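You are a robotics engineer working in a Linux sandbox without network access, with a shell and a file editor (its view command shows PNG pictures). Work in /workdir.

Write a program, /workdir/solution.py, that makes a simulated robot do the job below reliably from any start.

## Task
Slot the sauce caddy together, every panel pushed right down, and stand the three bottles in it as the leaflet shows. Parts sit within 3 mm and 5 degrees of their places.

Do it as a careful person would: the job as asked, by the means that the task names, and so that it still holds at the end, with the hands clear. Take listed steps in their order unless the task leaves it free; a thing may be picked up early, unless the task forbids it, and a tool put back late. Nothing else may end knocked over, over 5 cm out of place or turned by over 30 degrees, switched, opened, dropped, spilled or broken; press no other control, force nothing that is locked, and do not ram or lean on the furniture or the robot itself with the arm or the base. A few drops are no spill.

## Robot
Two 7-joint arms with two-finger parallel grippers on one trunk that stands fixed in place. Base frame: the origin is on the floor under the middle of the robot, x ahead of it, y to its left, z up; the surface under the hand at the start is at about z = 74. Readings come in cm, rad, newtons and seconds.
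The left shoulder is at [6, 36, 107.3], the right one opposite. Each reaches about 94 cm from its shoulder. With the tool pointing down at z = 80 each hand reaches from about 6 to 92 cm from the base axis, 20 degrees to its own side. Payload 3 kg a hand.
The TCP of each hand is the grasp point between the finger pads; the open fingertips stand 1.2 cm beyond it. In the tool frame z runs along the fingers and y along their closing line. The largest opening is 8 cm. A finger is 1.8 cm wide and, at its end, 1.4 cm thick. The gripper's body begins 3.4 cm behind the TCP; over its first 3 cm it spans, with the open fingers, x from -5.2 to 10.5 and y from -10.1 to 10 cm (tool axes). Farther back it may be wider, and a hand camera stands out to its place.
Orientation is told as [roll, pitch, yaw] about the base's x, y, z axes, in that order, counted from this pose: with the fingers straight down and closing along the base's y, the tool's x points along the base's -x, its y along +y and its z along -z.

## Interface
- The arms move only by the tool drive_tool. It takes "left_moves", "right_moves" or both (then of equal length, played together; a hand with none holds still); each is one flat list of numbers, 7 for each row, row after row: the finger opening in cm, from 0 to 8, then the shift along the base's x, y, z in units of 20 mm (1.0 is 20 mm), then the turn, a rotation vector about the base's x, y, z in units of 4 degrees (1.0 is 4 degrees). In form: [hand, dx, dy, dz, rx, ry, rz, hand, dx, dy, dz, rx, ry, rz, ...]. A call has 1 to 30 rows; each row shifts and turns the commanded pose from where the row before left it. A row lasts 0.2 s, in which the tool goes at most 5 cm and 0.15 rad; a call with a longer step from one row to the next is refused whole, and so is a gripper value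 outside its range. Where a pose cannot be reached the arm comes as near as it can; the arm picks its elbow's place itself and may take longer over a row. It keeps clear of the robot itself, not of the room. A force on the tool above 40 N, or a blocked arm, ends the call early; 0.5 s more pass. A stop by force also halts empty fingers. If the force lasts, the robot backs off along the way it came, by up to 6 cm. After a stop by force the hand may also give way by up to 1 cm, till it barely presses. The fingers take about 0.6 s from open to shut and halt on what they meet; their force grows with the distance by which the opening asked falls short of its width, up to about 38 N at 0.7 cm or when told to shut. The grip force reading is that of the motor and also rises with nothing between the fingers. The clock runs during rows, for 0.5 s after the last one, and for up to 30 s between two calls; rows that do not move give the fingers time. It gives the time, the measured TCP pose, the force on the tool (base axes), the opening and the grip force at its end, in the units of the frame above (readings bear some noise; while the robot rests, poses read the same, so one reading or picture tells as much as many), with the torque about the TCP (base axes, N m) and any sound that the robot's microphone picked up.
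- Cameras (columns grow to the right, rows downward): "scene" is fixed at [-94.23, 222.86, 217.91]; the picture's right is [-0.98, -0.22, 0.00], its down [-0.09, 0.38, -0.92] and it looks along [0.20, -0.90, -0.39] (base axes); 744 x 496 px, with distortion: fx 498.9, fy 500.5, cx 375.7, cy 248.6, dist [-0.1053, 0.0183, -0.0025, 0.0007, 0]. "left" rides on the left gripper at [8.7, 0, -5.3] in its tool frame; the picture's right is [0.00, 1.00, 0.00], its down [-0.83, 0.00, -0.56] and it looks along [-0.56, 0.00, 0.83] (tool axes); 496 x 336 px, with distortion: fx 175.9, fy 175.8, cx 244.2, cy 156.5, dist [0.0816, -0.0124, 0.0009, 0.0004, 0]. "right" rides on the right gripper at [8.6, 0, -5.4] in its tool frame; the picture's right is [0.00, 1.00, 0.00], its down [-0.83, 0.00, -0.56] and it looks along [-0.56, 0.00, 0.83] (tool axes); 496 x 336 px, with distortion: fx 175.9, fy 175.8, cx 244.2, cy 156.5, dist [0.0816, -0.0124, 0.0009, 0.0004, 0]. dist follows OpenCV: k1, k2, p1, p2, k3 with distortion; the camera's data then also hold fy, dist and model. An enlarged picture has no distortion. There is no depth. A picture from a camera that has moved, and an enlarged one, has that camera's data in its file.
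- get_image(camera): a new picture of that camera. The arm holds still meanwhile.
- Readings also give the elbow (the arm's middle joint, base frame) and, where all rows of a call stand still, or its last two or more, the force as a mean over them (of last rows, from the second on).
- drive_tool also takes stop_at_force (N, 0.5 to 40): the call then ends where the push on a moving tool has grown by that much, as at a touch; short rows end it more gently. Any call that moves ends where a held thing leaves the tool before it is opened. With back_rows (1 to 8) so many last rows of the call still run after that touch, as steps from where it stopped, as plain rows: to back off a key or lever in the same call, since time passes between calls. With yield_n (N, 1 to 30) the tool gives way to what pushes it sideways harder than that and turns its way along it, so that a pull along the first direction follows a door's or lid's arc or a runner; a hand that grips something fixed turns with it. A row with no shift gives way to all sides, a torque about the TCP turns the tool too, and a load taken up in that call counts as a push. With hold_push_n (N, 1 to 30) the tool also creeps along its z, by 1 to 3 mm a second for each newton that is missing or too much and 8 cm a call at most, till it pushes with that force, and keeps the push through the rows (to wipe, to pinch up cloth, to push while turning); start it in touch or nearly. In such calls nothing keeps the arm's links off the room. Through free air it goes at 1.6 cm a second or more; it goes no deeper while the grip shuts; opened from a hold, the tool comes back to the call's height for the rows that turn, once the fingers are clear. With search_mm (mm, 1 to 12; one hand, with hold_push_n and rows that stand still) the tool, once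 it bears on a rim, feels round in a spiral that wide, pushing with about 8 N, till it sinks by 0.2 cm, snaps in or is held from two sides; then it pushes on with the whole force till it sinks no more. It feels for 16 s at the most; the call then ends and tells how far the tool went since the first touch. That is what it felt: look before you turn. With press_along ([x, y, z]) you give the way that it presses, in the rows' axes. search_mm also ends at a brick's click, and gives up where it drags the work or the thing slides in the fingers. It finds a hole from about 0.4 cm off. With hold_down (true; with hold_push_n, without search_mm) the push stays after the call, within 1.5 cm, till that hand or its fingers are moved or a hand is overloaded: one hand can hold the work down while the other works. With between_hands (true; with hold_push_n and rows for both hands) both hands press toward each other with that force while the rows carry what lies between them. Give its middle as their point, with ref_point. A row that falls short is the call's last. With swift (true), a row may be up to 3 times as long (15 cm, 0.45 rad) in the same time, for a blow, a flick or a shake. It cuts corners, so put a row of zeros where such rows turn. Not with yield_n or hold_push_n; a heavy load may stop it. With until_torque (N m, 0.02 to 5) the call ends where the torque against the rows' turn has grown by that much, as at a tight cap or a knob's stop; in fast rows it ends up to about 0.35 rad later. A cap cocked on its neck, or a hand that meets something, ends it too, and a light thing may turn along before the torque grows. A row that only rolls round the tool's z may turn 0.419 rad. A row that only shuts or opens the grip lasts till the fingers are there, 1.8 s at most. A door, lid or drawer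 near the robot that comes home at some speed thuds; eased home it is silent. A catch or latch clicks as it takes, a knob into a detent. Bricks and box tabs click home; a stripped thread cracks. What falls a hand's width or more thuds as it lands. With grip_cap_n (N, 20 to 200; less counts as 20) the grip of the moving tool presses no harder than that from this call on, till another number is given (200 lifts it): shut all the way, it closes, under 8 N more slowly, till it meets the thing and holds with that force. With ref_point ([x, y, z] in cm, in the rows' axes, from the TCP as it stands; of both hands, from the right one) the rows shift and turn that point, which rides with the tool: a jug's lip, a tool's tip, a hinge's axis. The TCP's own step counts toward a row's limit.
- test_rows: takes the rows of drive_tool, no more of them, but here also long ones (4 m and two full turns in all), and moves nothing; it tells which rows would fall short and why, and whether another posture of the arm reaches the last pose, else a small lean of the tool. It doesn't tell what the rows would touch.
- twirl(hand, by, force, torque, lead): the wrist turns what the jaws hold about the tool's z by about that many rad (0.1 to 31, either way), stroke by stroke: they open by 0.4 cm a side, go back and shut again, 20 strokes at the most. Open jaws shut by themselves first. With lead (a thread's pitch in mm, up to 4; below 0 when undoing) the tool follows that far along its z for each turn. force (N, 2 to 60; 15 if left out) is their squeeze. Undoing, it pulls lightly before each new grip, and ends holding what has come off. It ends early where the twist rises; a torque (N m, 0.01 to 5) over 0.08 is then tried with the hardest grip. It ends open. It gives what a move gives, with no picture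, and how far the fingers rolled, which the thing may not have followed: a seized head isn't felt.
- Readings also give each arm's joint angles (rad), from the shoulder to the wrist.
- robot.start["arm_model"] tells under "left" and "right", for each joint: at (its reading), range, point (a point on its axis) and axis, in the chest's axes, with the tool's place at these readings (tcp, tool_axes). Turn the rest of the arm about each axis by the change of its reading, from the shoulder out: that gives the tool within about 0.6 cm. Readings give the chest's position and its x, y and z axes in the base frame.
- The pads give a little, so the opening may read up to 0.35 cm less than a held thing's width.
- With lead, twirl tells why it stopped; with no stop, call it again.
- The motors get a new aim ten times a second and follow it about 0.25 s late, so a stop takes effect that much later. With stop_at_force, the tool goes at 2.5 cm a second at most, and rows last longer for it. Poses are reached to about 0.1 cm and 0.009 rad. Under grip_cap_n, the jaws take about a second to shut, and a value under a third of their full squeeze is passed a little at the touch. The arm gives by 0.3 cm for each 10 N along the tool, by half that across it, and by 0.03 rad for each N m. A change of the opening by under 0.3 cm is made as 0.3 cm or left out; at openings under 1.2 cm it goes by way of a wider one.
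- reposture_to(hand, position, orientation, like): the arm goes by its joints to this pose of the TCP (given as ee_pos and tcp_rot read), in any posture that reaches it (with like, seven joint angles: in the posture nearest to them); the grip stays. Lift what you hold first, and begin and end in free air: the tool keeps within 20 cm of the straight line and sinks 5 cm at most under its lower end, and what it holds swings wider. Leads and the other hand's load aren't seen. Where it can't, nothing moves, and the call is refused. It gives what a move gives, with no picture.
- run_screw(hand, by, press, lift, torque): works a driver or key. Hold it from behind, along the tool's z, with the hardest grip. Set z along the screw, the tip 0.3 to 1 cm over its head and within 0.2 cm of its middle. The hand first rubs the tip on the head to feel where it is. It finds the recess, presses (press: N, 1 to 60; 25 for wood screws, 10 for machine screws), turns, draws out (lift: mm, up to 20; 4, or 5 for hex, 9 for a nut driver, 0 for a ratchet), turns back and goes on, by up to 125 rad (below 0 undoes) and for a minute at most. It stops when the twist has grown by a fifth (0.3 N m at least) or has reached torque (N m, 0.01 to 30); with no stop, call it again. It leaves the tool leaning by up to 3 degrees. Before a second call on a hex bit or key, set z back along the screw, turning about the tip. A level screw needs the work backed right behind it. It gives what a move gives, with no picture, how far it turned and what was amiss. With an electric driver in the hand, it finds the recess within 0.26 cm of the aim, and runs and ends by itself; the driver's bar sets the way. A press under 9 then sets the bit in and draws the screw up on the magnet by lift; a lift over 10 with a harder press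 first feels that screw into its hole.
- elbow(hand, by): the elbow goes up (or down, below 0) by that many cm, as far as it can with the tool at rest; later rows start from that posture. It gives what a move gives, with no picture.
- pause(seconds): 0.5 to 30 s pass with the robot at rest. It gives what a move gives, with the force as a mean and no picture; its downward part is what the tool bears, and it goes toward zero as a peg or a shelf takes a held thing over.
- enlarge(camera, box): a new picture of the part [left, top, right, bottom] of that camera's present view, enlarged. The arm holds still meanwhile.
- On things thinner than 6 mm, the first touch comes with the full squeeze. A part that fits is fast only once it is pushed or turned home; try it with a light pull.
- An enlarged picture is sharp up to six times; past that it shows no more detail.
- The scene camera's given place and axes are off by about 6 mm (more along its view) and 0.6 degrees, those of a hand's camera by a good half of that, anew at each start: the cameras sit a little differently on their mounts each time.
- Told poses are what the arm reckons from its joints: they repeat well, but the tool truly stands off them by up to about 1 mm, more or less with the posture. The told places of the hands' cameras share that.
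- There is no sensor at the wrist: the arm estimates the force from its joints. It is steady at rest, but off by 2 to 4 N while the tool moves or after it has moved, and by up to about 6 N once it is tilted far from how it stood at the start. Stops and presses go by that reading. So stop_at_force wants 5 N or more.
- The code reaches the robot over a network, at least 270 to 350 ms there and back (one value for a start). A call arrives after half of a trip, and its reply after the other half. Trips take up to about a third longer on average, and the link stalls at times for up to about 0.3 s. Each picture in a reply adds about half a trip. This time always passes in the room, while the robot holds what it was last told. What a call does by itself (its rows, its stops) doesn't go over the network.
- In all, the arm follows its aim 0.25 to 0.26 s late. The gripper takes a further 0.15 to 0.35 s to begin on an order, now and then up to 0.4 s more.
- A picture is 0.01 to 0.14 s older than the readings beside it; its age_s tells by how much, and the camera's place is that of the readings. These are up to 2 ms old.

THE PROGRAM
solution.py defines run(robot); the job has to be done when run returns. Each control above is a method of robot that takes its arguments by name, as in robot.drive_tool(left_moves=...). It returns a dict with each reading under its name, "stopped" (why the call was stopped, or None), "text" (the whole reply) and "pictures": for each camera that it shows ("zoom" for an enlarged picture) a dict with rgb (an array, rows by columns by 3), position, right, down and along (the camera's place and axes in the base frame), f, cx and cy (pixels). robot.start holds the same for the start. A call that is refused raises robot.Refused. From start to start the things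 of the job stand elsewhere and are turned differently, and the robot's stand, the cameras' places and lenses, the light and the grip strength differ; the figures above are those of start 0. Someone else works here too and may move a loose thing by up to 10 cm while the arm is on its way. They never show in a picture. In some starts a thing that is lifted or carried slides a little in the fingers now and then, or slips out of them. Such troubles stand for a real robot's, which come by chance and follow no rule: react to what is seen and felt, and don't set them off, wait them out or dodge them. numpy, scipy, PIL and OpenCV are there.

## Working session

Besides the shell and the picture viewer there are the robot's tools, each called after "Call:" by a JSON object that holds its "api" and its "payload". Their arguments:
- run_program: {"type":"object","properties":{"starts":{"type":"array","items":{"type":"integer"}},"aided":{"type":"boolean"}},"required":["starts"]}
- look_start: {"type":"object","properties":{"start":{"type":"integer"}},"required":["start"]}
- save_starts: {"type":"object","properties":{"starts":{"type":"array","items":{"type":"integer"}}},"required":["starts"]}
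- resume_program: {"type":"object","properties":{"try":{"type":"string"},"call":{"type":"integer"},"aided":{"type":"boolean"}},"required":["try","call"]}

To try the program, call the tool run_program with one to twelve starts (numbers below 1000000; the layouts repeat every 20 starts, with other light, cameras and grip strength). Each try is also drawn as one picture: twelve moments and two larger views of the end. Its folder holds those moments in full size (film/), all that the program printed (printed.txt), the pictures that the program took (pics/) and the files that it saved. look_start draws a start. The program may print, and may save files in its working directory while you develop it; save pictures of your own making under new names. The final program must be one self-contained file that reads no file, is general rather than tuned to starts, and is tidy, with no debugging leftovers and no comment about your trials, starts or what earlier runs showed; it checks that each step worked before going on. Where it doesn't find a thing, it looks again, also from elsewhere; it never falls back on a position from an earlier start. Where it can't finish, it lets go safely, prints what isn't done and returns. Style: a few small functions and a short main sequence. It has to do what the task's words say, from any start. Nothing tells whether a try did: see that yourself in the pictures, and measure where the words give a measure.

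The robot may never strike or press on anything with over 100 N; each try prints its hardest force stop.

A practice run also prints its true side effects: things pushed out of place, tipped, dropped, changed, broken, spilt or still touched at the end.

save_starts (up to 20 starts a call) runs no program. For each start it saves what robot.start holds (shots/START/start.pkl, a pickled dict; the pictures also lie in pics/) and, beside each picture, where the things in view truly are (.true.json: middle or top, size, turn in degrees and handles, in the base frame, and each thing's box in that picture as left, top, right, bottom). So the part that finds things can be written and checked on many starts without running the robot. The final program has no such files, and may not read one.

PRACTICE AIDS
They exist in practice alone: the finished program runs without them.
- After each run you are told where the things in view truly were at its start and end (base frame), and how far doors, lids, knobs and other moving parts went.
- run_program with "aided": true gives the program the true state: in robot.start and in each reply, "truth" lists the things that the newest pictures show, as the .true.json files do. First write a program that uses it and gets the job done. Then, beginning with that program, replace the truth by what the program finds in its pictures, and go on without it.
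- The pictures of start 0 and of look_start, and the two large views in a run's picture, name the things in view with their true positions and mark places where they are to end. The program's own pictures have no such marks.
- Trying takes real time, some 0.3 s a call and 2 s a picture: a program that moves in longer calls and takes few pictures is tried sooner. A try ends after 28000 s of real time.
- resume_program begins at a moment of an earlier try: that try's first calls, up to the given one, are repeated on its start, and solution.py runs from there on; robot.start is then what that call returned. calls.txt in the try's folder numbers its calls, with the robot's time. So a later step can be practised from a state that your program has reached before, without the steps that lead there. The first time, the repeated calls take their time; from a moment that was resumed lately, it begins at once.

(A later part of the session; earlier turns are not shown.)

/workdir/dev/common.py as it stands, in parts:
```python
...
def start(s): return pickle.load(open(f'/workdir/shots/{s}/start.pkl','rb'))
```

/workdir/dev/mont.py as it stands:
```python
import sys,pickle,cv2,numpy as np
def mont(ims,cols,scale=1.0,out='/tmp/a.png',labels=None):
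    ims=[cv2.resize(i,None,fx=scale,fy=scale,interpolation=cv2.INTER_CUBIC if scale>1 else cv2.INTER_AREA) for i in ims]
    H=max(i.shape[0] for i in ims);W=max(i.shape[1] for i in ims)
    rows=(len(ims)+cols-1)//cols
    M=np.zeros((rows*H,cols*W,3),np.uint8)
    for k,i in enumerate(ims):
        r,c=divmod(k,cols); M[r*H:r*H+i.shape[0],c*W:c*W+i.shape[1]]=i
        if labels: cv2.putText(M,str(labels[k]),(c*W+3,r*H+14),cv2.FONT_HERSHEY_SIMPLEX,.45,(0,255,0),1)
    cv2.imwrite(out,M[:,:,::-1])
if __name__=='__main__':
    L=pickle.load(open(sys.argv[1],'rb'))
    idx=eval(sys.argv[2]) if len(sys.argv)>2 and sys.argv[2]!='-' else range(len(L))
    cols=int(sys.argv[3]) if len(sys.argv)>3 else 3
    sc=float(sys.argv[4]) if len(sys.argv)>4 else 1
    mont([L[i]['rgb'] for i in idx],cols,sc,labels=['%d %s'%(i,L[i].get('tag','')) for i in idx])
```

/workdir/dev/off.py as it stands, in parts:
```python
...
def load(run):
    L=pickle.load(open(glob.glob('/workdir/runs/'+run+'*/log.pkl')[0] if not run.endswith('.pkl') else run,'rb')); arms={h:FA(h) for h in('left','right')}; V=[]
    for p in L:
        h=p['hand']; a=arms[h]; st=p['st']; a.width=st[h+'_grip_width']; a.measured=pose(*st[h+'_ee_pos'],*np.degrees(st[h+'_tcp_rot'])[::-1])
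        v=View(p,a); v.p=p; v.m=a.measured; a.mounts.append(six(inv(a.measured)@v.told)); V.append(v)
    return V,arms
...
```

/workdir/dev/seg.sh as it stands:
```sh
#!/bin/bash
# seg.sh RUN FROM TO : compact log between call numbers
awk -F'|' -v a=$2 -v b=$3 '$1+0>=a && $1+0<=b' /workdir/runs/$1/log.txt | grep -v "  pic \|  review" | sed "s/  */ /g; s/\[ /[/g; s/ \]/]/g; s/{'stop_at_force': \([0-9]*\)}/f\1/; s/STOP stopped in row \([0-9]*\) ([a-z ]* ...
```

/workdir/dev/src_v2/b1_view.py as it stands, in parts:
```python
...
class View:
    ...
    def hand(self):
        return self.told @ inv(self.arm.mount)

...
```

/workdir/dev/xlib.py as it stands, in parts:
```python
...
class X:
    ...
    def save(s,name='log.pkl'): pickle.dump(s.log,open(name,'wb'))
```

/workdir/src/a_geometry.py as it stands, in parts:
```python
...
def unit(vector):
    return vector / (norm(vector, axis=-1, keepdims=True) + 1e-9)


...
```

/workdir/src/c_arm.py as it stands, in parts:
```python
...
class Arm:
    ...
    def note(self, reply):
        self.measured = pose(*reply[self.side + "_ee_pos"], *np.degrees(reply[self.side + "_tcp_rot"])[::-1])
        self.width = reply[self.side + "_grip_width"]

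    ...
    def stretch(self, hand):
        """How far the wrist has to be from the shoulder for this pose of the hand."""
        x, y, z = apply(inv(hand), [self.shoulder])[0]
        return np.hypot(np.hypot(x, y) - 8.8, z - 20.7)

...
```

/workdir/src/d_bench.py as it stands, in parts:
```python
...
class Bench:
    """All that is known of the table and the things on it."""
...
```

```bash
cd /workdir && dev/seg.sh 022_start47 110 140 260 | head -40; echo ------; dev/seg.sh 022_start40 270 300 260 | head -50; echo -----; dev/seg.sh 022_start45 285 310 260 | head -40
```

```text
110|258 held [1.13 3.08 -0.67 -89.32 -0.04 -89.6] 0.8 true [0. -0.11 -0.1] t89 1
110|258 seat inf
111|260 l 5 [53.64 4.69 93.52] [-109.72 -0.69 9.45] F [-0.2, -0.2, -1.9] w 2.32 30.8 
112|260 held [1.12 3.05 -0.64 -89.16 -0.05 -89.81] 0.79 true [0. -0.1 -0.13] t89 1
114|260 test_rows: right hand would fall short: row 3 (row 3: the arm would meet the other arm; short by 1.1 cm and 0.0 rad; no clear posture reaches the last pose from here; it does with the tool turned by [0.192, 0.14, 0.122] rad about the base ax
116|260 test_rows: right hand would fall short: row 3 (row 3: the arm would meet the other arm; short by 1.1 cm and 0.0 rad; no clear posture reaches the last pose from here; it does with the tool turned by [0.192, 0.14, 0.122] rad about the base ax
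118|260 test_rows: right hand would fall short: row 3 (row 3: the arm would meet the other arm; short by 1.4 cm and 0.0 rad; no clear posture reaches the last pose from here; it does with the tool turned by [0.192, 0.14, 0.122] rad about the base ax
120|260 test_rows: right hand would fall short: row 3 (row 3: the arm would meet the other arm; short by 1.1 cm and 0.0 rad; no clear posture reaches the last pose from here; it does with the tool turned by [0.192, 0.14, 0.122] rad about the base ax
122|260 test_rows: right hand would fall short: row 3 (row 3: the arm would meet the other arm; short by 1.1 cm and 0.0 rad; no clear posture reaches the last pose from here; it does with the tool turned by [0.192, 0.14, 0.122] rad about the base ax
124|260 test_rows: right hand would fall short: row 3 (row 3: the arm would meet the other arm; short by 0.8 cm and 0.0 rad; no clear posture reaches the last pose from here; it does with the tool turned by [0.192, 0.14, 0.122] rad about the base ax
126|260 test_rows: right hand would fall short: row 3 (row 3: the arm would meet the other arm; short by 0.9 cm and 0.0 rad; no clear posture reaches the last pose from here; it does with the tool turned by [0.192, 0.14, 0.122] rad about the base ax
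128|260 test_rows: right hand would fall short: row 3 (row 3: the arm would meet the other arm; short by 1.7 cm and 0.0 rad; no clear posture reaches the last pose from here; it does with the tool turned by [0.192, 0.14, 0.122] rad about the base ax
130|260 test_rows: right hand would fall short: row 3 (row 3: the arm would meet the other arm; short by 1.1 cm and 0.0 rad; no clear posture reaches the last pose from here; it does with the tool turned by [0.192, 0.14, 0.122] rad about the base ax
132|260 test_rows: right hand would fall short: row 3 (row 3: the arm would meet the other arm; short by 1.2 cm and 0.0 rad; no clear posture reaches the last pose from here; it does with the tool turned by [0.192, 0.14, 0.122] rad about the base ax
132|260 TROUBLE the hands find no way to pass the divider panel on
132|260 ===== divider panel
133|271 l 4 [53.65 4.64 93.53] [-109.72 -0.69 9.57] F [-1.1, 0.1, -2.0] w 2.32 31.0 
134|272 r 1 [36.04 -49.92 108.22] [-0.11 0. 0.23] F [-0.7, 3.6, 1.4] w 7.99 0.1 
134|272 seat inf
135|273 l 1 [53.65 4.64 93.53] [-109.72 -0.69 9.57] F [-1.1, -0.1, -2.0] w 2.32 31.2 
136|273 held [1.12 3.05 -0.64 -89.15 -0.09 -89.81] 0.79 true [0. -0.1 -0.12] t89 0
138|273 test_rows: right hand would fall short: row 3 (row 3: the arm would meet the other arm; short by 1.1 cm and 0.0 rad; no clear posture reaches the last pose from here; it does with the tool turned by [0.192, 0.14, 0.122] rad about the base ax
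140|273 test_rows: right hand would fall short: row 3 (row 3: the arm would meet the other arm; short by 1.1 cm and 0.0 rad; no clear posture reaches the last pose from here; it does with the tool turned by [0.192, 0.14, 0.122] rad about the base ax
------
270|620 l 5 f6 [39.22 8.71 75.22] [2.41 -0.11 0.17] F [-0.4, 1.9, 2.1] w 6.9 0.1 TOUCH5
271|622 l 4 [39.21 8.7 75.22] [2.52 -0.11 0.11] F [-0.7, 1.8, 1.7] w 5.47 45.5 
272|623 l 2 [39.18 8.73 78.26] [2.41 -0.11 0.17] F [-0.8, 1.0, 0.0] w 5.47 44.8 
273|623 held [6.79 2.78 -1.03 -179.31 0.06 -89.95] 0.84 true [0.03 0.03 0.06] t90 1
273|623 seat inf
274|626 l 5 [39.23 8.75 92.76] [2.41 -0.11 0.17] F [-0.5, 1.2, -1.9] w 5.47 45.2 
275|626 held [6.79 2.78 -1.03 -179.3 0.06 -89.94] 0.87 true [-0.03 0.05 0.07] t90 0
277|626 meeting 13.59 [43.59 0.93 101.19 -0.49 -0.49 -44.97] [52.41 -0.93 101.6 -179.96 0.04 -44.97] [-2. 0. 4.3 0. -0. 0.]
278|631 l 9 [43.54 0.98 101.18] [-0.17 -0.52 -44.98] F [1.1, 1.3, -1.2] w 5.47 45.3 
279|631 held [6.8 2.78 -1.05 -179.3 0.05 -89.94] 0.86 true [-0.07 0.14 0.04] t45 1
280|639 r 30 [52.51 -7.8 108.74] [-179.79 -0.11 -45.03] F [0.4, -0.6, 0.3] w 2.6 0.1 
281|640 r 1 [52.5 -7.8 108.74] [-179.79 -0.11 -45.03] F [0.4, -0.5, 0.2] w 2.6 0.1 
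282|640 pick view [50.31 2.33 98.49 179.65 0.15 -44.53] 0.84 true [0. -0.16 0.01] t45
283|642 r 3 [52.27 -3.62 104.69] [179.79 0. -44.58] F [1.0, -1.2, 1.5] w 2.6 0.1 
284|642 pick view [50.32 2.34 98.49 179.72 0.18 -44.44] 0.81 true [-0.01 -0.06 0.] t45
285|645 r 5 f8 [52.31 -1.29 102.4] [179.68 0. -44.58] F [0.0, -1.1, 1.8] w 2.6 0.0 
286|647 r 5 f6 [52.31 -0.62 101.76] [179.68 0. -44.58] F [1.5, -0.7, 1.9] w 2.6 0.1 
287|649 r 4 [52.3 -0.66 101.74] [-179.97 0.29 -44.58] F [1.2, -2.6, 2.1] w 0.6 45.0 
288|651 l 4 [43.56 0.96 101.21] [-0.57 -0.52 -44.98] F [1.7, 0.8, -0.3] w 6.67 0.1 
289|652 l 3 [43.49 3.76 104.05] [-0.69 -0.52 -44.98] F [1.7, 0.5, -0.5] w 6.67 0.0 
290|653 l 2 [43.51 8.09 108.26] [-0.52 -0.57 -45.03] F [1.3, 0.7, 0.4] w 6.67 0.0 
291|653 held [2.08 -0.01 -4.41 -0.01 0.5 0.17] 0.81 true [0.11 -0.17 0.05] t44 1
292|658 l 15 [35.94 50.06 107.83] [0. 0.11 -0.11] F [-2.0, -0.3, 1.2] w 6.67 0.0 
292|658 seat 1.33
293|658 test_rows: right hand would fall short: row 3, 4 (row 3: joint 1 at its end (1 is at the shoulder); short by 2.1 cm and 0.14 rad; another posture of the arm reaches the last pose)
294|659 r 1 [52.33 -0.6 101.71] [179.68 0.11 -44.58] F [1.2, -0.3, 0.6] w 0.6 44.5 
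295|659 held [2.08 -0. -4.42 -0.02 0.5 0.16] 0.8 true [0.11 -0.16 0.06] t44 0
295|659 TROUBLE the hands find no way to pass the end panel on
295|659 ===== end panel
296|662 l 1 [35.96 50.03 107.83] [0. 0.11 -0.11] F [-2.0, -0.3, 0.9] w 6.67 0.1 
297|663 r 4 [52.33 -0.6 101.71] [179.68 0.11 -44.58] F [1.1, -0.2, 0.6] w 0.6 45.4 
297|663 seat 1.33
298|663 test_rows: right hand would fall short: row 3, 4 (row 3: joint 1 at its end (1 is at the shoulder); short by 2.1 cm and 0.14 rad; another posture of the arm reaches the last pose)
299|665 r 1 [52.33 -0.6 101.71] [179.68 0.11 -44.58] F [1.1, -0.3, 0.6] w 0.6 45.3 
300|665 held [2.08 -0. -4.44 -0.04 0.5 0.15] 0.8 true [0.12 -0.17 0.06] t44 0
300|665 TROUBLE the hands find no way to pass the end panel on
300|665 ===== end panel
-----
285|548 r 7 [62.87 3.96 98.03] [-29.91 15.01 0.] F [-0.4, -1.3, -0.6] w 1.19 0.0 
286|548 floor [58.43 -1.1 74.59 -177.6 -0. 0.] 0.65
286|548 search side rail [59.59 -9.62 77.31 -165.72 17. 2.35] 0.77 False [0.77 0.68 0.61 0.6 0.55] [0.03 -0.09 0.11] t17
287|583 r 20 [35.97 -50.14 108.06] [-0.11 0.11 0.17] F [-0.8, -1.2, 0.4] w 1.19 0.1 
288|583 plan side rail left 21.67 grip [10.9 0. 4.2 0. 45. 0.] pick [48.26 -12.33 78.14 -162.19 61.93 4.78] place [48. 9.34 103.71 90. 30. 0.] 4 4
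289|591 l 30 [48.26 -12.08 94.34] [-161.8 62.11 4.98] F [-0.8, 3.3, -0.1] w 2.62 0.2 
290|592 l 1 [48.25 -12.1 94.36] [-161.8 61.99 5.21] F [-0.8, 3.0, 0.3] w 2.62 0.1 
291|592 pick view [59.68 -9.53 77.41 -165.79 16.61 0.76] 0.9 true [-0.09 -0.11 0.01] t17
292|594 l 5 [48.4 -12.41 82.53] [-164.04 61.59 2.01] F [-1.0, 0.6, 0.6] w 2.62 0.1 
293|594 pick view [59.61 -9.54 77.6 -165.83 14.16 0.72] 0.91 true [-0.14 -0.12 -0.21] t17
294|597 l 4 f8 [48.44 -12.53 80.04] [-164.5 59.42 1.38] F [-2.3, 1.5, -0.3] w 2.62 0.0 
295|599 l 5 f6 [48.41 -12.49 78.99] [-164.5 59.42 1.38] F [-1.3, 3.1, -1.3] w 2.62 0.1 
296|601 l 4 [48.41 -12.5 79.02] [-164.5 59.3 1.38] F [-1.3, 2.8, -1.0] w 0.59 33.1 
297|602 l 2 [48.37 -12.47 81.92] [-164.61 59.19 1.38] F [-1.0, 1.3, -2.1] w 0.59 33.8 
298|602 held [-4.09 -0.01 -10.91 0.07 -44.53 -0.06] 0.82 true [-0.12 -0.07 0.28] t17 1
298|602 seat inf
299|604 l 5 [48.4 -12.45 96.46] [-164.61 59.3 1.32] F [0.1, -0.4, -0.8] w 0.59 33.0 
300|604 held [-4.1 -0.01 -10.9 0.05 -44.53 -0.03] 0.97 true [-0.12 -0.07 0.28] t17 0
302|604 test_rows: right hand would fall short: row 3 (row 3: the arm would meet the other arm; short by 0.5 cm and 0.0 rad; no clear posture reaches the last pose from here; it does with the tool turned by [-0.262, 0.0, 0.0] rad about the base axes
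304|604 test_rows: right hand would fall short: row 4 (row 4: the arm would meet the other arm; short by 2.1 cm and 0.0 rad; no clear posture reaches the last pose from here; it does with the tool turned by [-0.262, 0.0, 0.0] rad about the base axes
304|604 TROUBLE the hands find no way to pass the side rail on
304|604 ===== side rail
305|608 l 4 [48.41 -12.44 96.49] [-164.5 59.3 1.38] F [-0.2, -0.2, -0.6] w 0.59 32.9 
306|609 r 1 [36.02 -50.07 108.07] [-0.17 0.11 0.17] F [-0.5, -1.8, 0.6] w 1.19 0.1 
306|609 seat inf
307|610 l 1 [48.4 -12.44 96.48] [-164.5 59.3 1.38] F [-0.2, -0.2, -0.6] w 0.59 33.2 
308|610 held [-4.09 -0. -10.91 0.03 -44.53 0.01] 0.93 true [-0.12 -0.06 0.31] t17 0
310|610 test_rows: right hand would fall short: row 3 (row 3: the arm would meet the other arm; short by 0.5 cm and 0.0 rad; no clear posture reaches the last pose from here; it does with the tool turned by [-0.262, 0.0, 0.0] rad about the base axes
```

```bash
cd /workdir && dev/seg.sh 022_start42 570 600 260 | head -50; echo ------; dev/seg.sh 022_start43 350 385 260 | head -50; echo; dev/seg.sh 022_start42 370 388 260 | head -30
```

```text
570|1258 floor [56.28 8.82 74.57 -1.56 -0. 0.] 0.7
570|1258 search ketchup bottle [54.46 20.55 77.19 98.25 90. 0.] 0.74 False [0.74 0.74 0.51 0.51 0.37] [0.08 0.07 0.11] t90
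570|1258 TROUBLE no grip on the ketchup bottle leaves the hand room
570|1258 ===== mustard bottle
571|1285 l 1 [59.06 1.02 97.84] [29.79 15.3 -0.23] F [-0.8, 1.2, 0.0] w 1.19 0.1 
572|1286 r 1 [36. -50.07 107.72] [0. -0.11 0.17] F [0.8, -0.4, 0.9] w 6.7 0.0 
573|1286 plan mustard bottle left 7.62 grip [0. 0. 11.8 0. -55. 0.] pick [52.19 60.75 76.3 93.6 35. 0.] place [52.56 54.96 85.7 0. -55. 0.] 25 9
574|1292 l 20 [52.24 60.84 92.99] [93.51 35.07 -0.11] F [-0.7, -0.6, 0.5] w 5.2 0.0 
575|1292 pick view [52.94 48.88 76.12 93.59 90. 0.] 0.82 true [0.02 0.18 0.28] t90
576|1295 l 5 [52.23 60.69 80.36] [93.39 35.07 -0.11] F [-0.1, -0.6, 0.5] w 5.2 0.0 
577|1295 pick view [52.94 49.14 76.25 93.59 90. 0.] 0.81 true [0.02 -0.07 0.15] t90
578|1298 l 4 f8 [52.2 60.92 77.32] [93.51 35.07 -0.11] F [-0.4, 0.9, -0.4] w 5.2 0.0 
579|1300 l 5 f6 [52.25 60.98 76.34] [93.51 35.07 -0.11] F [0.6, -0.1, 0.9] w 5.2 0.1 
580|1302 l 4 [52.25 60.98 76.35] [93.51 35.01 -0.11] F [0.6, -0.1, 0.9] w 3.74 27.1 
581|1303 l 2 [52.21 60.95 79.29] [93.51 34.78 -0.11] F [-0.5, -0.2, -2.5] w 3.74 28.0 
582|1303 held [-9.5 0. -7.11 0.18 54.99 0.05] 0.85 true [0.05 -0.21 0.42] t90 0
583|1311 l 30 [52.25 54.94 103.4] [-0.4 -54.89 0.63] F [-0.4, -0.2, -3.5] w 3.74 27.8 
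584|1311 held [-9.52 0. -7.13 -0.07 54.99 -0.12] 0.79 true [-0.35 0. -0.08] t1 0
585|1313 l 5 [52.16 54.93 94.65] [0. -54.72 -0.17] F [0.2, -0.6, -3.7] w 3.74 27.8 
586|1314 l 2 [52.09 54.92 94.35] [-0.52 -54.72 -0.17] F [-0.9, 0.6, -3.6] w 3.74 27.5 
587|1315 l 2 [52.02 54.88 94.04] [-0.29 -54.2 -0.4] F [-0.5, 0.3, -3.7] w 3.74 27.4 
587|1315 TROUBLE the left hand does not get where it should
587|1315 ===== mustard bottle
588|1317 l 4 [52.03 54.88 94.04] [-0.29 -54.2 -0.4] F [-0.5, 0.3, -3.7] w 3.74 27.6 
589|1318 r 1 [36.03 -50.08 107.69] [-0.11 -0.11 0.17] F [1.4, -2.1, 0.9] w 6.7 0.1 
590|1319 r 1 [35.99 -49.99 107.92] [0. -0.11 0.17] F [-0.1, -3.4, -0.7] w 6.7 0.1 
590|1319 seat 7.05
591|1319 test_rows: left hand would fall short: row 1, 2, 3 (row 1: joint 6 at its end (1 is at the shoulder); short by 25.2 cm and 0.768 rad; another posture of the arm reaches the last pose)
592|1321 l 3 [52.05 54.89 103.34] [-0.29 -54.09 -0.4] F [-1.1, 0.5, -3.5] w 3.74 27.6 
593|1321 held [-9.52 0. -7.13 0.36 54.99 0.22] 0.77 true [-0.29 0.05 -0.16] t0 0
593|1321 TROUBLE the hands find no way to pass the mustard bottle on
593|1321 ===== mustard bottle
594|1324 l 4 [52.04 54.86 103.34] [-0.29 -54.2 -0.4] F [-1.2, 1.0, -3.1] w 3.74 27.6 
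595|1325 r 1 [35.98 -50. 107.91] [0. -0.11 0.17] F [0.3, -0.5, -0.5] w 6.7 0.0 
595|1325 seat 7.04
596|1325 test_rows: left hand would fall short: row 2, 3 (row 2: joint 5, 6 at its end (1 is at the shoulder); short by 23.7 cm and 0.733 rad; another posture of the arm reaches the last pose)
597|1326 l 1 [52.04 54.86 103.34] [-0.29 -54.2 -0.4] F [-1.1, 0.8, -3.3] w 3.74 27.3 
598|1326 held [-9.52 -0. -7.13 0.85 54.99 0.61] 0.78 true [-0.3 0.05 -0.14] t0 0
598|1326 TROUBLE the hands find no way to pass the mustard bottle on
598|1326 ===== mustard bottle
599|1329 l 4 [52.04 54.86 103.34] [-0.29 -54.2 -0.4] F [-1.1, 0.9, -3.3] w 3.74 27.4 
600|1330 r 1 [35.98 -50. 107.91] [0. -0.11 0.17] F [0.3, -0.4, -0.5] w 6.7 0.0 
600|1330 seat 7.03
------
350|751 pick view [49.53 -2.24 98.58 23.79 -17.32 -49.43] 0.85 true [0.13 0.31 0.08] t52
351|753 l 3 [54.31 6.97 106.79] [-178.53 -2.69 46.41] F [0.5, -0.2, 0.6] w 2.6 0.1 
352|753 pick view [49.62 -2.64 98.2 25.08 -18.33 -49.86] 0.83 true [0.1 0.64 0.49] t52
353|756 l 4 f8 [54.37 4.38 104.37] [-177.62 -1.89 46.52] F [0.0, -0.3, 1.3] w 2.6 0.1 
354|758 l 6 f6 [54.44 3.64 103.72] [-177.62 -1.89 46.52] F [0.5, -0.2, 0.6] w 2.6 0.0 
355|761 l 4 [54.43 3.65 103.73] [-177.62 -1.89 46.52] F [0.7, 0.2, 0.2] w 0.59 33.1 
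356|763 r 4 [41.53 -3.55 98.06] [22.29 -20.63 40.91] F [-1.5, 0.6, 1.6] w 6.71 0.0 
357|764 r 3 [41.53 -6.37 100.9] [22.17 -20.63 40.91] F [-0.9, 0.6, 1.8] w 6.71 0.1 
358|766 r 2 [41.5 -10.65 105.11] [22.23 -20.51 40.91] F [-2.1, 2.0, 1.2] w 6.71 0.0 
359|766 held [4.9 -0.07 -7.63 -179.65 -29.11 -0.04] 0.72 true [0.03 0.21 0.03] t52 1
360|771 r 14 [35.98 -49.93 107.91] [0.17 0.11 0.11] F [-0.6, 0.5, 0.9] w 6.71 0.0 
360|771 seat 1.61
361|771 carry [104. 103. 102. 101. 100. 99. 98. 97. 96. 95. 93. 93. 91. 91.]
362|777 l 22 [59.81 6.29 89.12] [-90.18 -29.11 0.17] F [-2.0, -0.5, 0.3] w 0.59 33.2 
363|777 held [4.88 -0.13 -7.66 -179.92 -29.11 0.05] 0.87 true [0. 0.19 0.21] t1 0
363|777 floor [65.77 -2.05 74.47 -89.62 -0. 0.] 0.79
364|780 l 1 [59.73 6.11 86.6] [-90.18 -29.11 0.17] F [-0.9, -0.5, 0.8] w 0.59 32.8 
365|781 l 1 [59.58 5.87 86.58] [-89.67 -28.99 0.17] F [0.5, 0.4, -1.2] w 0.59 33.2 
366|781 held [4.88 -0.12 -7.67 -179.89 -29.11 0.03] 0.9 true [0.06 0.21 0.18] t1 0
366|781 floor [65.74 -2.05 74.44 -89.64 -0. 0.] 0.8
367|784 l 1 [59.58 5.89 85.51] [-89.67 -28.99 0.17] F [-0.5, -0.8, 0.1] w 0.59 32.6 
367|784 aim [59.62 5.9 79.47 -89.78 -29.11 0.1] off [0. 0.01 6.02 0.15 -0.12 -0.07]
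368|788 l 17 f7 [59.52 5.85 80.67] [-89.67 -28.99 0.17] F [-1.1, -0.4, 0.8] w 0.59 33.0 
368|788 left 0.0
369|790 l 4 [59.52 5.86 80.67] [-89.67 -28.99 0.17] F [-1.3, -0.6, 0.8] w 1.8 0.1 
370|791 l 3 [59.58 7.82 84.14] [-89.67 -28.99 0.29] F [-1.0, -0.8, -0.5] w 1.8 0.1 
371|794 l 4 [59.58 7.81 84.12] [-89.67 -28.99 0.17] F [-0.8, -0.8, -0.5] w 0.0 25.6 
372|796 l 12 [59.6 -8.2 92.75] [-89.38 -5.9 -0.11] F [-1.2, -0.4, -1.1] w 0.0 26.2 
373|797 l 3 [59.59 -8.15 92.6] [-89.73 -5.9 -0.11] F [-1.2, 0.8, -0.6] w 0.0 25.4 
374|798 l 3 [59.68 -8.18 92.46] [-89.21 -5.9 -0.06] F [-1.3, 0.5, -0.7] w 0.0 25.6 
374|798 TROUBLE the left hand does not get where it should
374|798 ===== side rail
375|800 l 1 [59.67 -8.17 92.78] [-89.21 -5.9 -0.06] F [-0.8, 1.2, -1.5] w 0.0 25.3 
376|801 r 1 [36. -49.98 107.89] [0.29 0.11 0.11] F [-1.1, -1.8, 1.6] w 6.71 0.0 
377|806 l 21 [35.87 50.05 107.93] [0.11 -0.11 0.11] F [-0.4, -0.2, -0.4] w 0.0 25.5 
378|808 r 4 [35.98 -50. 107.89] [0.11 0.11 0.11] F [-0.3, -0.3, 1.6] w 0.0 24.5 
379|812 r 18 [59.7 -12.35 83.95] [0.11 0.11 0.11] F [-0.5, 0.6, 0.6] w 0.0 25.4 
380|815 r 12 f14 [59.63 -12.3 82.2] [0.57 0.11 0.06] F [-0.7, -0.4, 0.9] w 0.0 23.9 TOUCH8
381|818 r 8 f28 [59.7 -12.26 82.22] [0.57 -0.23 0.11] F [-1.6, -0.9, 5.0] w 0.0 23.7 TOUCH8
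382|819 r 1 [59.5 -12.38 83.91] [0.11 0.29 0.23] F [-0.1, -0.7, 1.9] w 0.0 24.6 
383|822 r 12 [59.41 8.09 83.87] [0.11 0.29 0.23] F [-0.4, 0.6, 0.5] w 0.0 24.9 
384|825 r 12 f14 [59.52 8.11 82.2] [0.11 0. 0.29] F [-0.7, -0.8, 2.2] w 0.0 24.2 TOUCH10
385|828 r 8 f28 [59.52 8.07 82.18] [0. -0.23 0.] F [-6.2, -6.2, 24.6] w 0.0 24.5 

370|816 l 4 [56.2 8.9 90.5] [-1.43 0.17 0.17] F [1.2, 0.4, 0.6] w 0.0 21.9 
371|819 l 9 f14 [56.17 8.85 89.83] [-1.43 0.11 0.17] F [-0.1, 1.6, 0.5] w 0.0 22.0 TOUCH8
372|820 l 1 [56.31 9.01 91.68] [-1.32 0.11 0.17] F [-0.5, 1.6, -0.5] w 0.0 21.6 
372|820 proud [0.13]
372|820 ===== side rail
373|824 l 16 [35.94 50.11 107.8] [0.17 -0.29 -0.11] F [0.4, 0.4, 0.2] w 0.0 21.9 
374|824 plan side rail right 4.4 grip [-8.3 0. 4.7 0. -15. 0.] pick [52.61 -34.91 79.55 85.54 -15. 0.] place [48.12 15.28 80. -1.39 -15. 0.] 6 6
375|829 r 15 [52.59 -34.93 92.76] [85.49 -15.18 0.] F [1.4, -1.9, 1.5] w 2.65 0.0 
376|829 pick view [53.49 -26.78 74.85 85.6 -0. 0.] 0.95 true [-0.09 0.08 0.05] t0
377|832 r 4 [52.83 -34.99 83.74] [85.49 -15.18 0.] F [-0.4, -0.8, 0.7] w 2.65 0.1 
378|832 pick view [53.48 -26.79 74.85 85.62 -0. 0.] 0.92 true [-0.08 0.09 0.05] t0
379|835 r 4 f8 [52.8 -35.07 80.53] [85.49 -15.07 0.] F [-0.5, -1.1, 1.5] w 2.65 0.2 
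380|837 r 5 f6 [52.8 -35.04 79.48] [85.49 -15.07 -0.11] F [0.9, -1.9, 2.7] w 2.65 0.0 
381|839 r 4 [52.8 -35.04 79.48] [85.49 -15.07 0.] F [0.5, -1.9, 3.7] w 0.61 28.0 
382|840 r 2 [52.79 -35.04 82.51] [85.49 -15.07 -0.11] F [1.0, -2.2, 1.2] w 0.61 28.2 
383|840 held [6.81 -0.04 -6.84 -0.16 16.32 -0.03] 0.82 true [-0.08 0.02 0.22] t0 1
383|840 seat 1.63
384|840 test_rows: right hand would fall short: row 2, 3 (row 2: joint 1 at its end (1 is at the shoulder); short by 4.0 cm and 0.105 rad; another posture of the arm reaches the last pose)
385|843 r 4 [52.82 -35.07 96.43] [85.37 -15.07 0.] F [0.4, -0.7, -1.3] w 0.61 27.8 
386|843 held [6.9 -0.1 -6.5 -0.5 14.73 -0.12] 0.76 true [-0.08 0.09 -0.13] t0 1
386|843 TROUBLE the hands find no way to pass the side rail on
386|843 ===== side rail
387|845 l 1 [35.95 50.12 107.79] [0.17 -0.23 0.] F [0.7, 1.3, 0.6] w 0.0 21.8 
388|847 r 4 [52.82 -35.08 96.42] [85.49 -15.07 0.] F [0.4, -0.7, -1.3] w 0.61 27.5 
388|847 seat 2.89
```

```bash
cd /workdir && python3 - <<'E'
import pickle
s=pickle.load(open('shots/0/start.pkl','rb'))
import pprint
pprint.pprint(s['arm_model'],width=200)
print([k for k in s])
E
cat dev/full.py; cat dev/digest.py; cat dev/mkresume.py
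```

```text
{'left': {'at': [-0.01798, -0.35552, 0.07976, 2.39826, 0.03142, 1.09886, 0.04259],
          'axis': [[0.0, 0.0, -1.0], [-0.0179, 0.9998, 0.0], [0.348, 0.0062, -0.9375], [0.0568, 0.998, 0.0277], [-0.8894, 0.038, 0.4555], [0.0426, 0.9991, -0.0002], [0.0009, 0.0001, 1.0]],
          'point': [[6.0, 36.0, 0.0], [6.0, 36.0, 0.0], [-5.0, 35.8, 29.62], [2.72, 35.28, 32.49], [40.62, 33.41, 22.34], [40.62, 33.41, 22.34], [49.4, 33.03, 11.63]],
          'range': [[-2.86234, 2.86234], [-1.72788, 1.72788], [-2.86234, 2.86234], [0.10472, 3.03687], [-2.86234, 2.86234], [-0.57596, 3.12414], [-3.64774, 2.07694]],
          'slides': [False, False, False, False, False, False, False],
          'tcp': [49.39, 33.03, 1.63],
          'tool_axes': [[-1.0, 0.0, 0.0009], [0.0, 1.0, -0.0001], [-0.0009, -0.0001, -1.0]]},
 'right': {'at': [0.27175, 0.26512, 0.06946, 1.71391, -0.01955, 1.16344, 0.34697],
           'axis': [[0.0, 0.0, 1.0], [-0.2685, 0.9633, 0.0], [0.2525, 0.0704, 0.965], [-0.3324, 0.943, 0.0182], [0.8634, 0.312, -0.3964], [-0.3398, 0.9405, 0.0002], [-0.0004, 0.0001, -1.0]],
           'point': [[6.0, -36.0, 0.0], [6.0, -36.0, 0.0], [13.98, -33.78, 30.5], [21.47, -31.09, 28.34], [57.76, -18.15, 20.69], [57.76, -18.15, 20.69], [66.03, -15.16, 9.98]],
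           'range': [[-2.86234, 2.86234], [-1.72788, 1.72788], [-2.86234, 2.86234], [0.10472, 3.03687], [-2.86234, 2.86234], [-0.57596, 3.12414], [-3.64774, 2.07694]],
           'slides': [False, False, False, False, False, False, False],
           'tcp': [66.03, -15.16, -0.02],
           'tool_axes': [[-1.0, 0.0004, 0.0004], [0.0004, 1.0, 0.0001], [-0.0004, 0.0001, -1.0]]}}
['stopped', 'text', 'clock', 'left_ee_pos', 'left_tcp_rot', 'left_wrist_force', 'left_torque', 'left_grip_width', 'left_gripper_force', 'left_joint angles', 'left_elbow', 'right_ee_pos', 'right_tcp_rot', 'right_wrist_force', 'right_torque', 'right_grip_width', 'right_gripper_force', 'right_joint angles', 'right_elbow', 'chest position', 'chest axes', 'pictures', 'arm_model']
import pickle,glob,sys,time,re
exec(''.join(open(f).read() for f in sorted(glob.glob('/workdir/src/*.py'))))
sys.path.insert(0,'/workdir/dev')
from mont import mont
np.set_printoptions(precision=2,suppress=True,linewidth=200)
def dbg(*a): print(*[six(x) if isinstance(x,np.ndarray) and x.shape==(4,4) else round(float(x),2) if isinstance(x,(float,np.floating)) else x for x in a])
def true(*a): return ''
class FakeRobot:
    start=pickle.load(open('/workdir/shots/0/start.pkl','rb'))
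Arm.reaches=lambda s,*g: True
Bench.use=lambda s,a: a
def bench_at(run,i):
    L=pickle.load(open(glob.glob('/workdir/runs/'+run+'/log.pkl')[0],'rb')); st=L[i]['state']
    b=Bench(FakeRobot); b.floor=st['floor']; b.table=st['table']; b.leaflet=[(LEAFLET,T) for T in st['leaflet']]
    for p,q in zip(b.parts,st['parts']): p.pose=q['pose']; p.placed=q['placed']
    for h,a in b.arms.items(): s=st['arms'][h]; a.camera_error=s['camera_error']; a.wood=s['wood']; a.mounts=[six(s['mount'])]; a.aim=s['aim']
    V=[]
    for p in L:
        a=b.arms[p['hand']]; a.note(p['st']); v=View(p,a); v.p=p; V.append(v)
    return b,V
def draw(v,shape,T,solids=(),z=2,im=None):
    if im is None: im=cv2.resize(v.p['rgb'],None,fx=z,fy=z,interpolation=cv2.INTER_CUBIC)
    o=Outline(v,shape,T,list(solids),4)
    if len(o.points)==0: return im
    off,w=o.offsets()
    for p,a,b in zip(o.pixels,off,w):
        cv2.circle(im,tuple(np.rint((p+.5)*z-.5).astype(int)),1,(0,255,0) if b>.4 and abs(a)<1.2 else (255,0,255),-1)
    return im
import sys,re,glob
# one line per part: only what went beyond the plain course
for pat in sys.argv[1:]:
  for f in sorted(glob.glob('/workdir/runs/'+pat+'*/log.txt')):
    print('#####',f.split('/')[-2]); line=''; name=None
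    for l in open(f):
        l=re.sub(r'\s+',' ',l.strip()).replace('[ ','[').replace(' ]',']').replace('-0. ','0 ').replace('0. ','0 ')
        tag,_,r=l.partition(' '); c=tag.split('|')[0]
        if r.startswith('====='):
            if r[6:9]!=name: line+=' | '+r[6:9]; name=r[6:9]
        elif r.startswith('drive'):
            if 'left the tool' in r: line+=' SLIP@'+c
            elif 'passed its limit' in r or 'blocked' in r: line+=' FORCE@'+c
        elif r.startswith('INDUCED'): line+=' DROP@'+c
        elif r.startswith('search'):
            if 'NOT FOUND' in r: line+=' nf'+r.split('[')[1][:4]
            elif name:
                m=re.search(r'\[([^\]]*)\] (\S+) (\S+) \[[^\]]*\] ?(?:\[([^\]]*)\] t(\d+))?',r); p=[float(x) for x in m[1].split()]
                e=max(abs(float(x)) for x in m[4].split()) if m[4] else -1
                line+=' f:%s(%.0f,%.0f,%.0f t%s %s e%.1f%s)'%(r.split()[1][:3],p[0],p[1],p[2],m[5],m[2],e,' seated' if m[3]=='True' else '')
        elif r.startswith('plan'):
            m=re.search(r'(left|right) (\S+) grip',r)
            if float(m[2])>5: line+=' %s%.0f'%(m[1][0],float(m[2]))
        elif r.startswith('held'):
            m=re.search(r'\] (\S+) true (?:\[([^\]]*)\] t\d+|None) (\d+)',r)
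            e=max(abs(float(x)) for x in m[2].split()) if m[2] else -1
            if e>.5 or int(m[3])>1: line+=' h@%s(%s e%.1f #%s)'%(c,m[1],e,m[3])
        elif r.startswith('left'):
            if float(r[5:])>.9: line+=' L'+r[5:]
        elif r.startswith('bottle'):
            o=float(re.search(r'\] \S+ (\S+)',r)[1]); line+=' %.2f'%o
        elif r.startswith('proud'):
            if max([0]+[abs(float(x)) for x in re.findall(r'-?\d+\.?\d*',r)])>.28: line+=' '+r
        elif r.startswith('meeting'): line+=' MEET'
        elif r.startswith('drag'): line+=' DRAG@'+c
        elif r.startswith('make room'): line+=' room'
        elif r.startswith('TROUBLE'):
            if 'stopped on its way' not in r: line+=' !%s[%s]'%(c,re.sub(r'the |bottle |panel |side ','',r[8:])[:34])
        elif r.startswith('real'): line+=' '+r
        elif 'Error' in l or l.startswith('File'): line+=' '+l[:120]
    print(line)
# mkresume.py RUN PICINDEX [stop_after_part] -> dev/x_resume.py : restores what was known at that picture
import sys,pickle,base64
L=pickle.load(open('/workdir/runs/'+sys.argv[1]+'/log.pkl','rb')); i=int(sys.argv[2])
blob=base64.b64encode(pickle.dumps((L[20]['state'],L[i]['state']))).decode()
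open('/workdir/dev/x_resume.py','w').write('''
import base64
_S0, _S1 = _pk.loads(base64.b64decode("%s"))
def _run(robot):
    b = Bench(robot); st = _S1; b.floor = st["floor"]; b.table = st["table"]; b.leaflet = [(LEAFLET, T) for T in st["leaflet"]]
    for p, q, q0 in zip(b.parts, st["parts"], _S0["parts"]):
        p.pose = q["pose"]; p.placed = p.done = q["placed"]
        if q0["pose"] is not None and p.shape in RACKS: b.racks.append((RACKS[p.shape], pose(*q0["pose"][:2, 3], b.table + 0.9, six(q0["pose"])[3])))
        if q0["pose"] is not None and upright(q0["pose"]): p.stood = q0["pose"]
    for h, a in b.arms.items(): s = st["arms"][h]; a.camera_error = s["camera_error"]; a.wood = s["wood"]; a.mounts = [six(s["mount"])] * 9
    for p in b.missing(): p.lost_at = b.arms[p.side].measured[:2, 3]
    for p in [p for p in b.parts if not p.placed][:%d]:
        dbg("=====", p.name); persist(b, p)
    clear_hands(b)
'''%(blob,int(sys.argv[3]) if len(sys.argv)>3 else 1))
```

```bash
cd /workdir && python3 - <<'E'
import pickle,numpy as np,glob
np.set_printoptions(precision=2,suppress=True,linewidth=200)
for r in sorted(glob.glob('runs/022*/log.pkl'))+sorted(glob.glob('runs/021*/log.pkl'))[:3]:
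    L=pickle.load(open(r,'rb'))
    for h in ('left','right'):
        Q=np.array([p['st'][h+'_joint angles'] for p in L])
        print(r[5:16],h[0],'min',Q.min(0),'max',Q.max(0))
L=pickle.load(open('runs/022_start42/log.pkl','rb'))
last=None
for i,p in enumerate(L):
    if p['hand']=='right' and int(p['tag'][1:])<390:
        q=np.array(p['st']['right_joint angles'])
        if last is None or np.abs(q-last).max()>.5: print(i,p['tag'],np.array(p['st']['right_ee_pos']),np.degrees(p['st']['right_tcp_rot'])[::-1].round(),q); last=q
E
```

```text
022_start40 l min [-0.21 -0.82 -0.58  1.13 -0.54  0.23 -0.84] max [1.25 0.85 0.61 2.96 1.18 1.59 1.39]
022_start40 r min [-0.19 -0.72 -1.64  1.24 -0.49  0.35 -2.73] max [2.23 0.72 0.5  2.69 0.07 1.48 1.34]
022_start41 l min [-0.14 -0.98 -0.75  1.13 -0.62  0.3  -0.66] max [1.03 0.99 0.66 2.97 0.42 1.54 1.55]
022_start41 r min [-0.16 -0.82 -0.55  1.78 -0.47  0.52 -1.11] max [0.96 0.52 0.33 2.68 0.09 1.26 1.26]
022_start42 l min [-2.55 -0.92 -1.31  1.21 -0.81 -0.34 -3.48] max [0.82 1.1  2.54 2.98 1.38 1.64 1.3 ]
022_start42 r min [-0.14 -1.42 -2.13  1.16 -1.77  0.29 -1.88] max [2.86 1.1  0.54 2.7  1.25 1.64 1.78]
022_start43 l min [-0.17 -1.46 -2.25  1.08 -1.59  0.33 -2.45] max [2.87 0.93 0.61 2.84 0.31 1.96 1.72]
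022_start43 r min [-0.2  -0.98 -2.58  1.13 -0.7   0.48 -2.26] max [2.55 0.83 0.47 2.69 1.31 1.61 1.27]
022_start44 l min [-0.16 -0.73 -0.3   1.35 -0.98  0.33 -0.76] max [0.68 0.91 0.68 2.71 0.14 1.42 1.58]
022_start44 r min [-0.09 -0.78 -0.46  1.67 -0.46  0.5  -1.03] max [0.55 0.46 0.6  2.82 0.26 1.38 1.37]
022_start45 l min [-2.52 -0.86 -0.22  1.2  -1.11  0.33 -1.01] max [0.41 1.11 2.42 2.69 0.14 1.48 1.46]
022_start45 r min [-0.12 -0.75 -2.57  1.15 -0.47  0.54 -2.18] max [2.04 0.85 0.31 2.69 1.12 1.61 1.38]
022_start46 l min [-0.84 -0.81 -0.52  1.11 -0.53 -0.2  -1.52] max [0.81 1.06 1.22 2.69 1.22 1.6  1.96]
022_start46 r min [-0.2  -0.78 -0.99  1.13 -0.42  0.41 -2.15] max [1.46 0.99 0.41 2.69 1.16 1.62 1.32]
022_start47 l min [-0.31 -0.72 -0.25  1.15 -0.54  0.23 -1.26] max [0.46 0.79 0.61 2.69 0.1  1.53 1.37]
022_start47 r min [-0.26 -0.72 -0.22  1.16 -0.48  0.53 -0.91] max [0.54 0.77 0.56 2.69 0.08 1.59 1.33]
022_start48 l min [-0.45 -0.72 -1.    1.17 -1.63  0.31 -2.09] max [1.32 0.82 0.76 2.97 1.77 1.6  1.45]
022_start48 r min [-0.45 -0.74 -1.03  1.42 -0.54  0.45 -3.01] max [1.28 0.79 0.47 2.75 1.18 1.51 1.46]
022_start49 l min [-0.34 -0.72 -0.29  1.16 -0.5   0.3  -0.94] max [0.74 0.75 0.69 2.96 0.37 1.61 1.34]
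022_start49 r min [-0.05 -1.45 -2.14  1.07 -1.43  0.48 -2.16] max [2.86 0.89 0.44 2.77 0.95 1.93 1.53]
021_start1/ l min [-0.18 -0.86 -0.61  1.14 -0.58  0.2  -1.04] max [1.05 1.01 0.73 2.78 0.65 1.55 1.56]
021_start1/ r min [-0.18 -0.77 -0.6   1.57 -0.47  0.48 -2.61] max [0.7  0.51 0.38 2.69 0.75 1.48 1.27]
021_start11 l min [-0.23 -1.   -2.57  1.21 -0.64 -0.14 -0.89] max [2.27 1.12 0.85 2.98 1.14 1.78 1.49]
021_start11 r min [-0.16 -0.77 -0.4   1.56 -0.48  0.38 -2.35] max [0.55 0.54 0.4  2.74 1.   1.35 1.31]
021_start12 l min [-1.01 -0.91 -1.32  1.84 -1.32 -0.35 -1.06] max [0.84 0.66 1.89 2.9  0.73 1.25 2.04]
021_start12 r min [-0.17 -0.77 -0.59  1.52 -0.48  0.38 -2.42] max [0.93 0.54 0.68 2.97 1.13 1.36 1.52]
0 c4 [ 46.95 -14.04 106.  ] [-0.  5. -0.] [ 0.34 -0.2   0.14  2.3   0.07  1.11  0.44]
2 c10 [49.7  10.76 95.94] [-15. -18.   0.] [ 0.69  0.35  0.19  1.94 -0.51  0.78  1.48]
3 c13 [60.11  7.58 98.03] [45. 15.  0.] [ 0.45  0.77  0.38  1.16 -0.27  1.52  0.02]
4 c16 [59.68  4.74 96.06] [90. -0.  0.] [ 0.2   0.55  0.54  1.67 -0.32  1.01 -0.73]
5 c19 [55.72 16.78 96.04] [-0.  0.  0.] [ 0.61  0.68  0.27  1.39 -0.18  1.1   0.91]
6 c22 [55.69 -1.25 96.  ] [0. 0. 0.] [ 0.37  0.3   0.25  1.97 -0.09  0.87  0.67]
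8 c28 [ 49.94 -27.13 104.  ] [0. 0. 0.] [ 0.16 -0.26  0.04  2.44  0.02  0.96  0.19]
9 c31 [ 61.93 -23.04 105.97] [ 0.  5. -0.] [0.17 0.14 0.05 1.91 0.01 1.18 0.22]
58 c230 [ 47.55  -7.99 108.37] [ 14. -14.  43.] [ 0.64 -0.26 -0.21  2.45  0.95  0.83 -0.54]
61 c244 [66.53  4.16 84.75] [89.  0.  0.] [ 0.75  0.83 -0.22  1.42  0.2   0.91 -1.06]
68 c295 [ 61.23 -29.85  96.92] [85. -0.  0.] [ 0.73  0.18 -0.63  2.16  0.15  0.84 -1.48]
77 c334 [67.83 -2.43 93.37] [-20.  20.   8.] [ 0.9   0.86 -0.73  1.32  0.87  1.43  0.43]
81 c347 [ 49.85  -1.15 101.83] [-10.  10.  46.] [ 1.28  0.01 -0.73  2.33  1.23  0.72 -0.14]
87 c376 [ 52.59 -34.93  92.76] [ 85. -15.   0.] [ 1.5  -0.53 -1.59  2.49 -0.43  0.68 -1.25]
89 c383 [ 52.79 -35.04  82.51] [ 85. -15.  -0.] [ 1.93 -0.6  -2.1   2.48 -0.6   0.45 -1.18]
90 c386 [ 52.82 -35.07  96.43] [ 85. -15.   0.] [ 1.38 -0.54 -1.44  2.47 -0.39  0.78 -1.25]
```

```bash
cd /workdir && cp -r src dev/src_v3 && cat > /tmp/q6.py <<'E'
exec(open('/workdir/dev/full.py').read())
def bend(arm,hand):
    up=hand[:3,2]; flange=hand[:3,3]+20.7*up-arm.shoulder
    out=unit(flange*(1,1,0)); side=np.cross((0,0,1),out)
    wrist=flange-8.8*unit(np.cross(side,up))
    d=norm(wrist)
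    slope=np.arcsin(-wrist[2]/d)+np.arccos(np.clip((d*d+39.3**2-32.7**2)/(2*d*39.3),-1,1))+np.radians(12.1)
    return np.degrees(np.arctan2(up[2],-up@out)-slope)
b=Bench(FakeRobot)
R=[]
for r in sorted(glob.glob('runs/022*/log.pkl'))+sorted(glob.glob('runs/021*/log.pkl')):
    for p in pickle.load(open(r,'rb')):
        a=b.arms[p['hand']]; a.note(p['st']); q=p['st'][a.side+'_joint angles']
        R.append((bend(a,a.measured),np.degrees(q[5]),q[2],q[4],q[3],a.stretch(a.measured)))
R=np.array(R); np.save('/tmp/q6.npy',R)
ok=np.abs(R[:,2])<.6
print(len(R),np.percentile(R[ok,0]-R[ok,1],[0,1,10,50,90,99,100]))
i=np.argsort(R[:,0])[:60:2]; print(R[i])
E
python3 /tmp/q6.py
```

```text
2529 [-38.42 -22.78  -3.9   -0.29   0.01   0.26   3.9 ]
[[-31.11 -17.42   1.89   0.06   2.68  32.64]
 [-24.54 -19.42  -1.31  -0.     2.81  28.77]
 [-22.81 -17.82  -1.27   0.12   2.81  28.74]
 [-22.81 -17.82  -1.27   0.12   2.81  28.74]
 [-22.8  -17.82  -1.27   0.12   2.81  28.74]
 [-22.59 -17.59  -1.27   0.12   2.81  28.77]
 [-21.53  32.72  -2.38   1.88   2.61  28.96]
 [-16.95 -16.27   2.81   0.48   2.46  38.51]
 [-13.2  -13.69  -0.27  -0.67   2.52  36.08]
 [-12.84 -13.92  -0.38  -0.97   2.46  36.23]
 [-11.94  -3.5    1.43   0.46   2.3   43.39]
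 [-10.78  26.53  -0.24  -1.6    2.58  30.56]
 [-10.42  -9.8    0.55   0.68   2.5   36.64]
 [ -7.83  -7.79  -0.23  -0.35   2.85  27.08]
 [ -7.68  -7.28   2.27   0.2    2.63  34.01]
 [ -6.93  -5.67   0.12  -0.71   2.53  35.73]
 [ -6.61  -6.47   0.09  -0.24   2.57  35.91]
 [ -3.8   37.99  -2.13  -1.7    2.23  41.64]
 [ -0.8    2.01   2.02   0.64   2.52  36.51]
 [ -0.57  -0.29   1.95  -0.04   2.58  35.81]
 [  0.11  35.01   2.4   -1.05   1.93  51.73]
 [  1.72  22.69   0.67  -1.3    2.45  35.86]
 [  1.85  33.8    2.42  -1.03   1.92  51.88]
 [  2.54   2.69   0.48   0.14   2.57  36.01]
 [  2.76   2.81   0.76   0.14   2.57  36.09]
 [  3.61  33.52  -0.3    1.31   2.59  31.62]
 [  5.97  17.99   0.65   0.97   2.43  37.84]
 [  6.46  33.69   0.62  -1.32   2.35  39.19]
 [  6.72   6.99   0.24  -0.17   2.62  34.38]
 [  7.38  22.     0.65  -1.08   2.44  37.35]]
```

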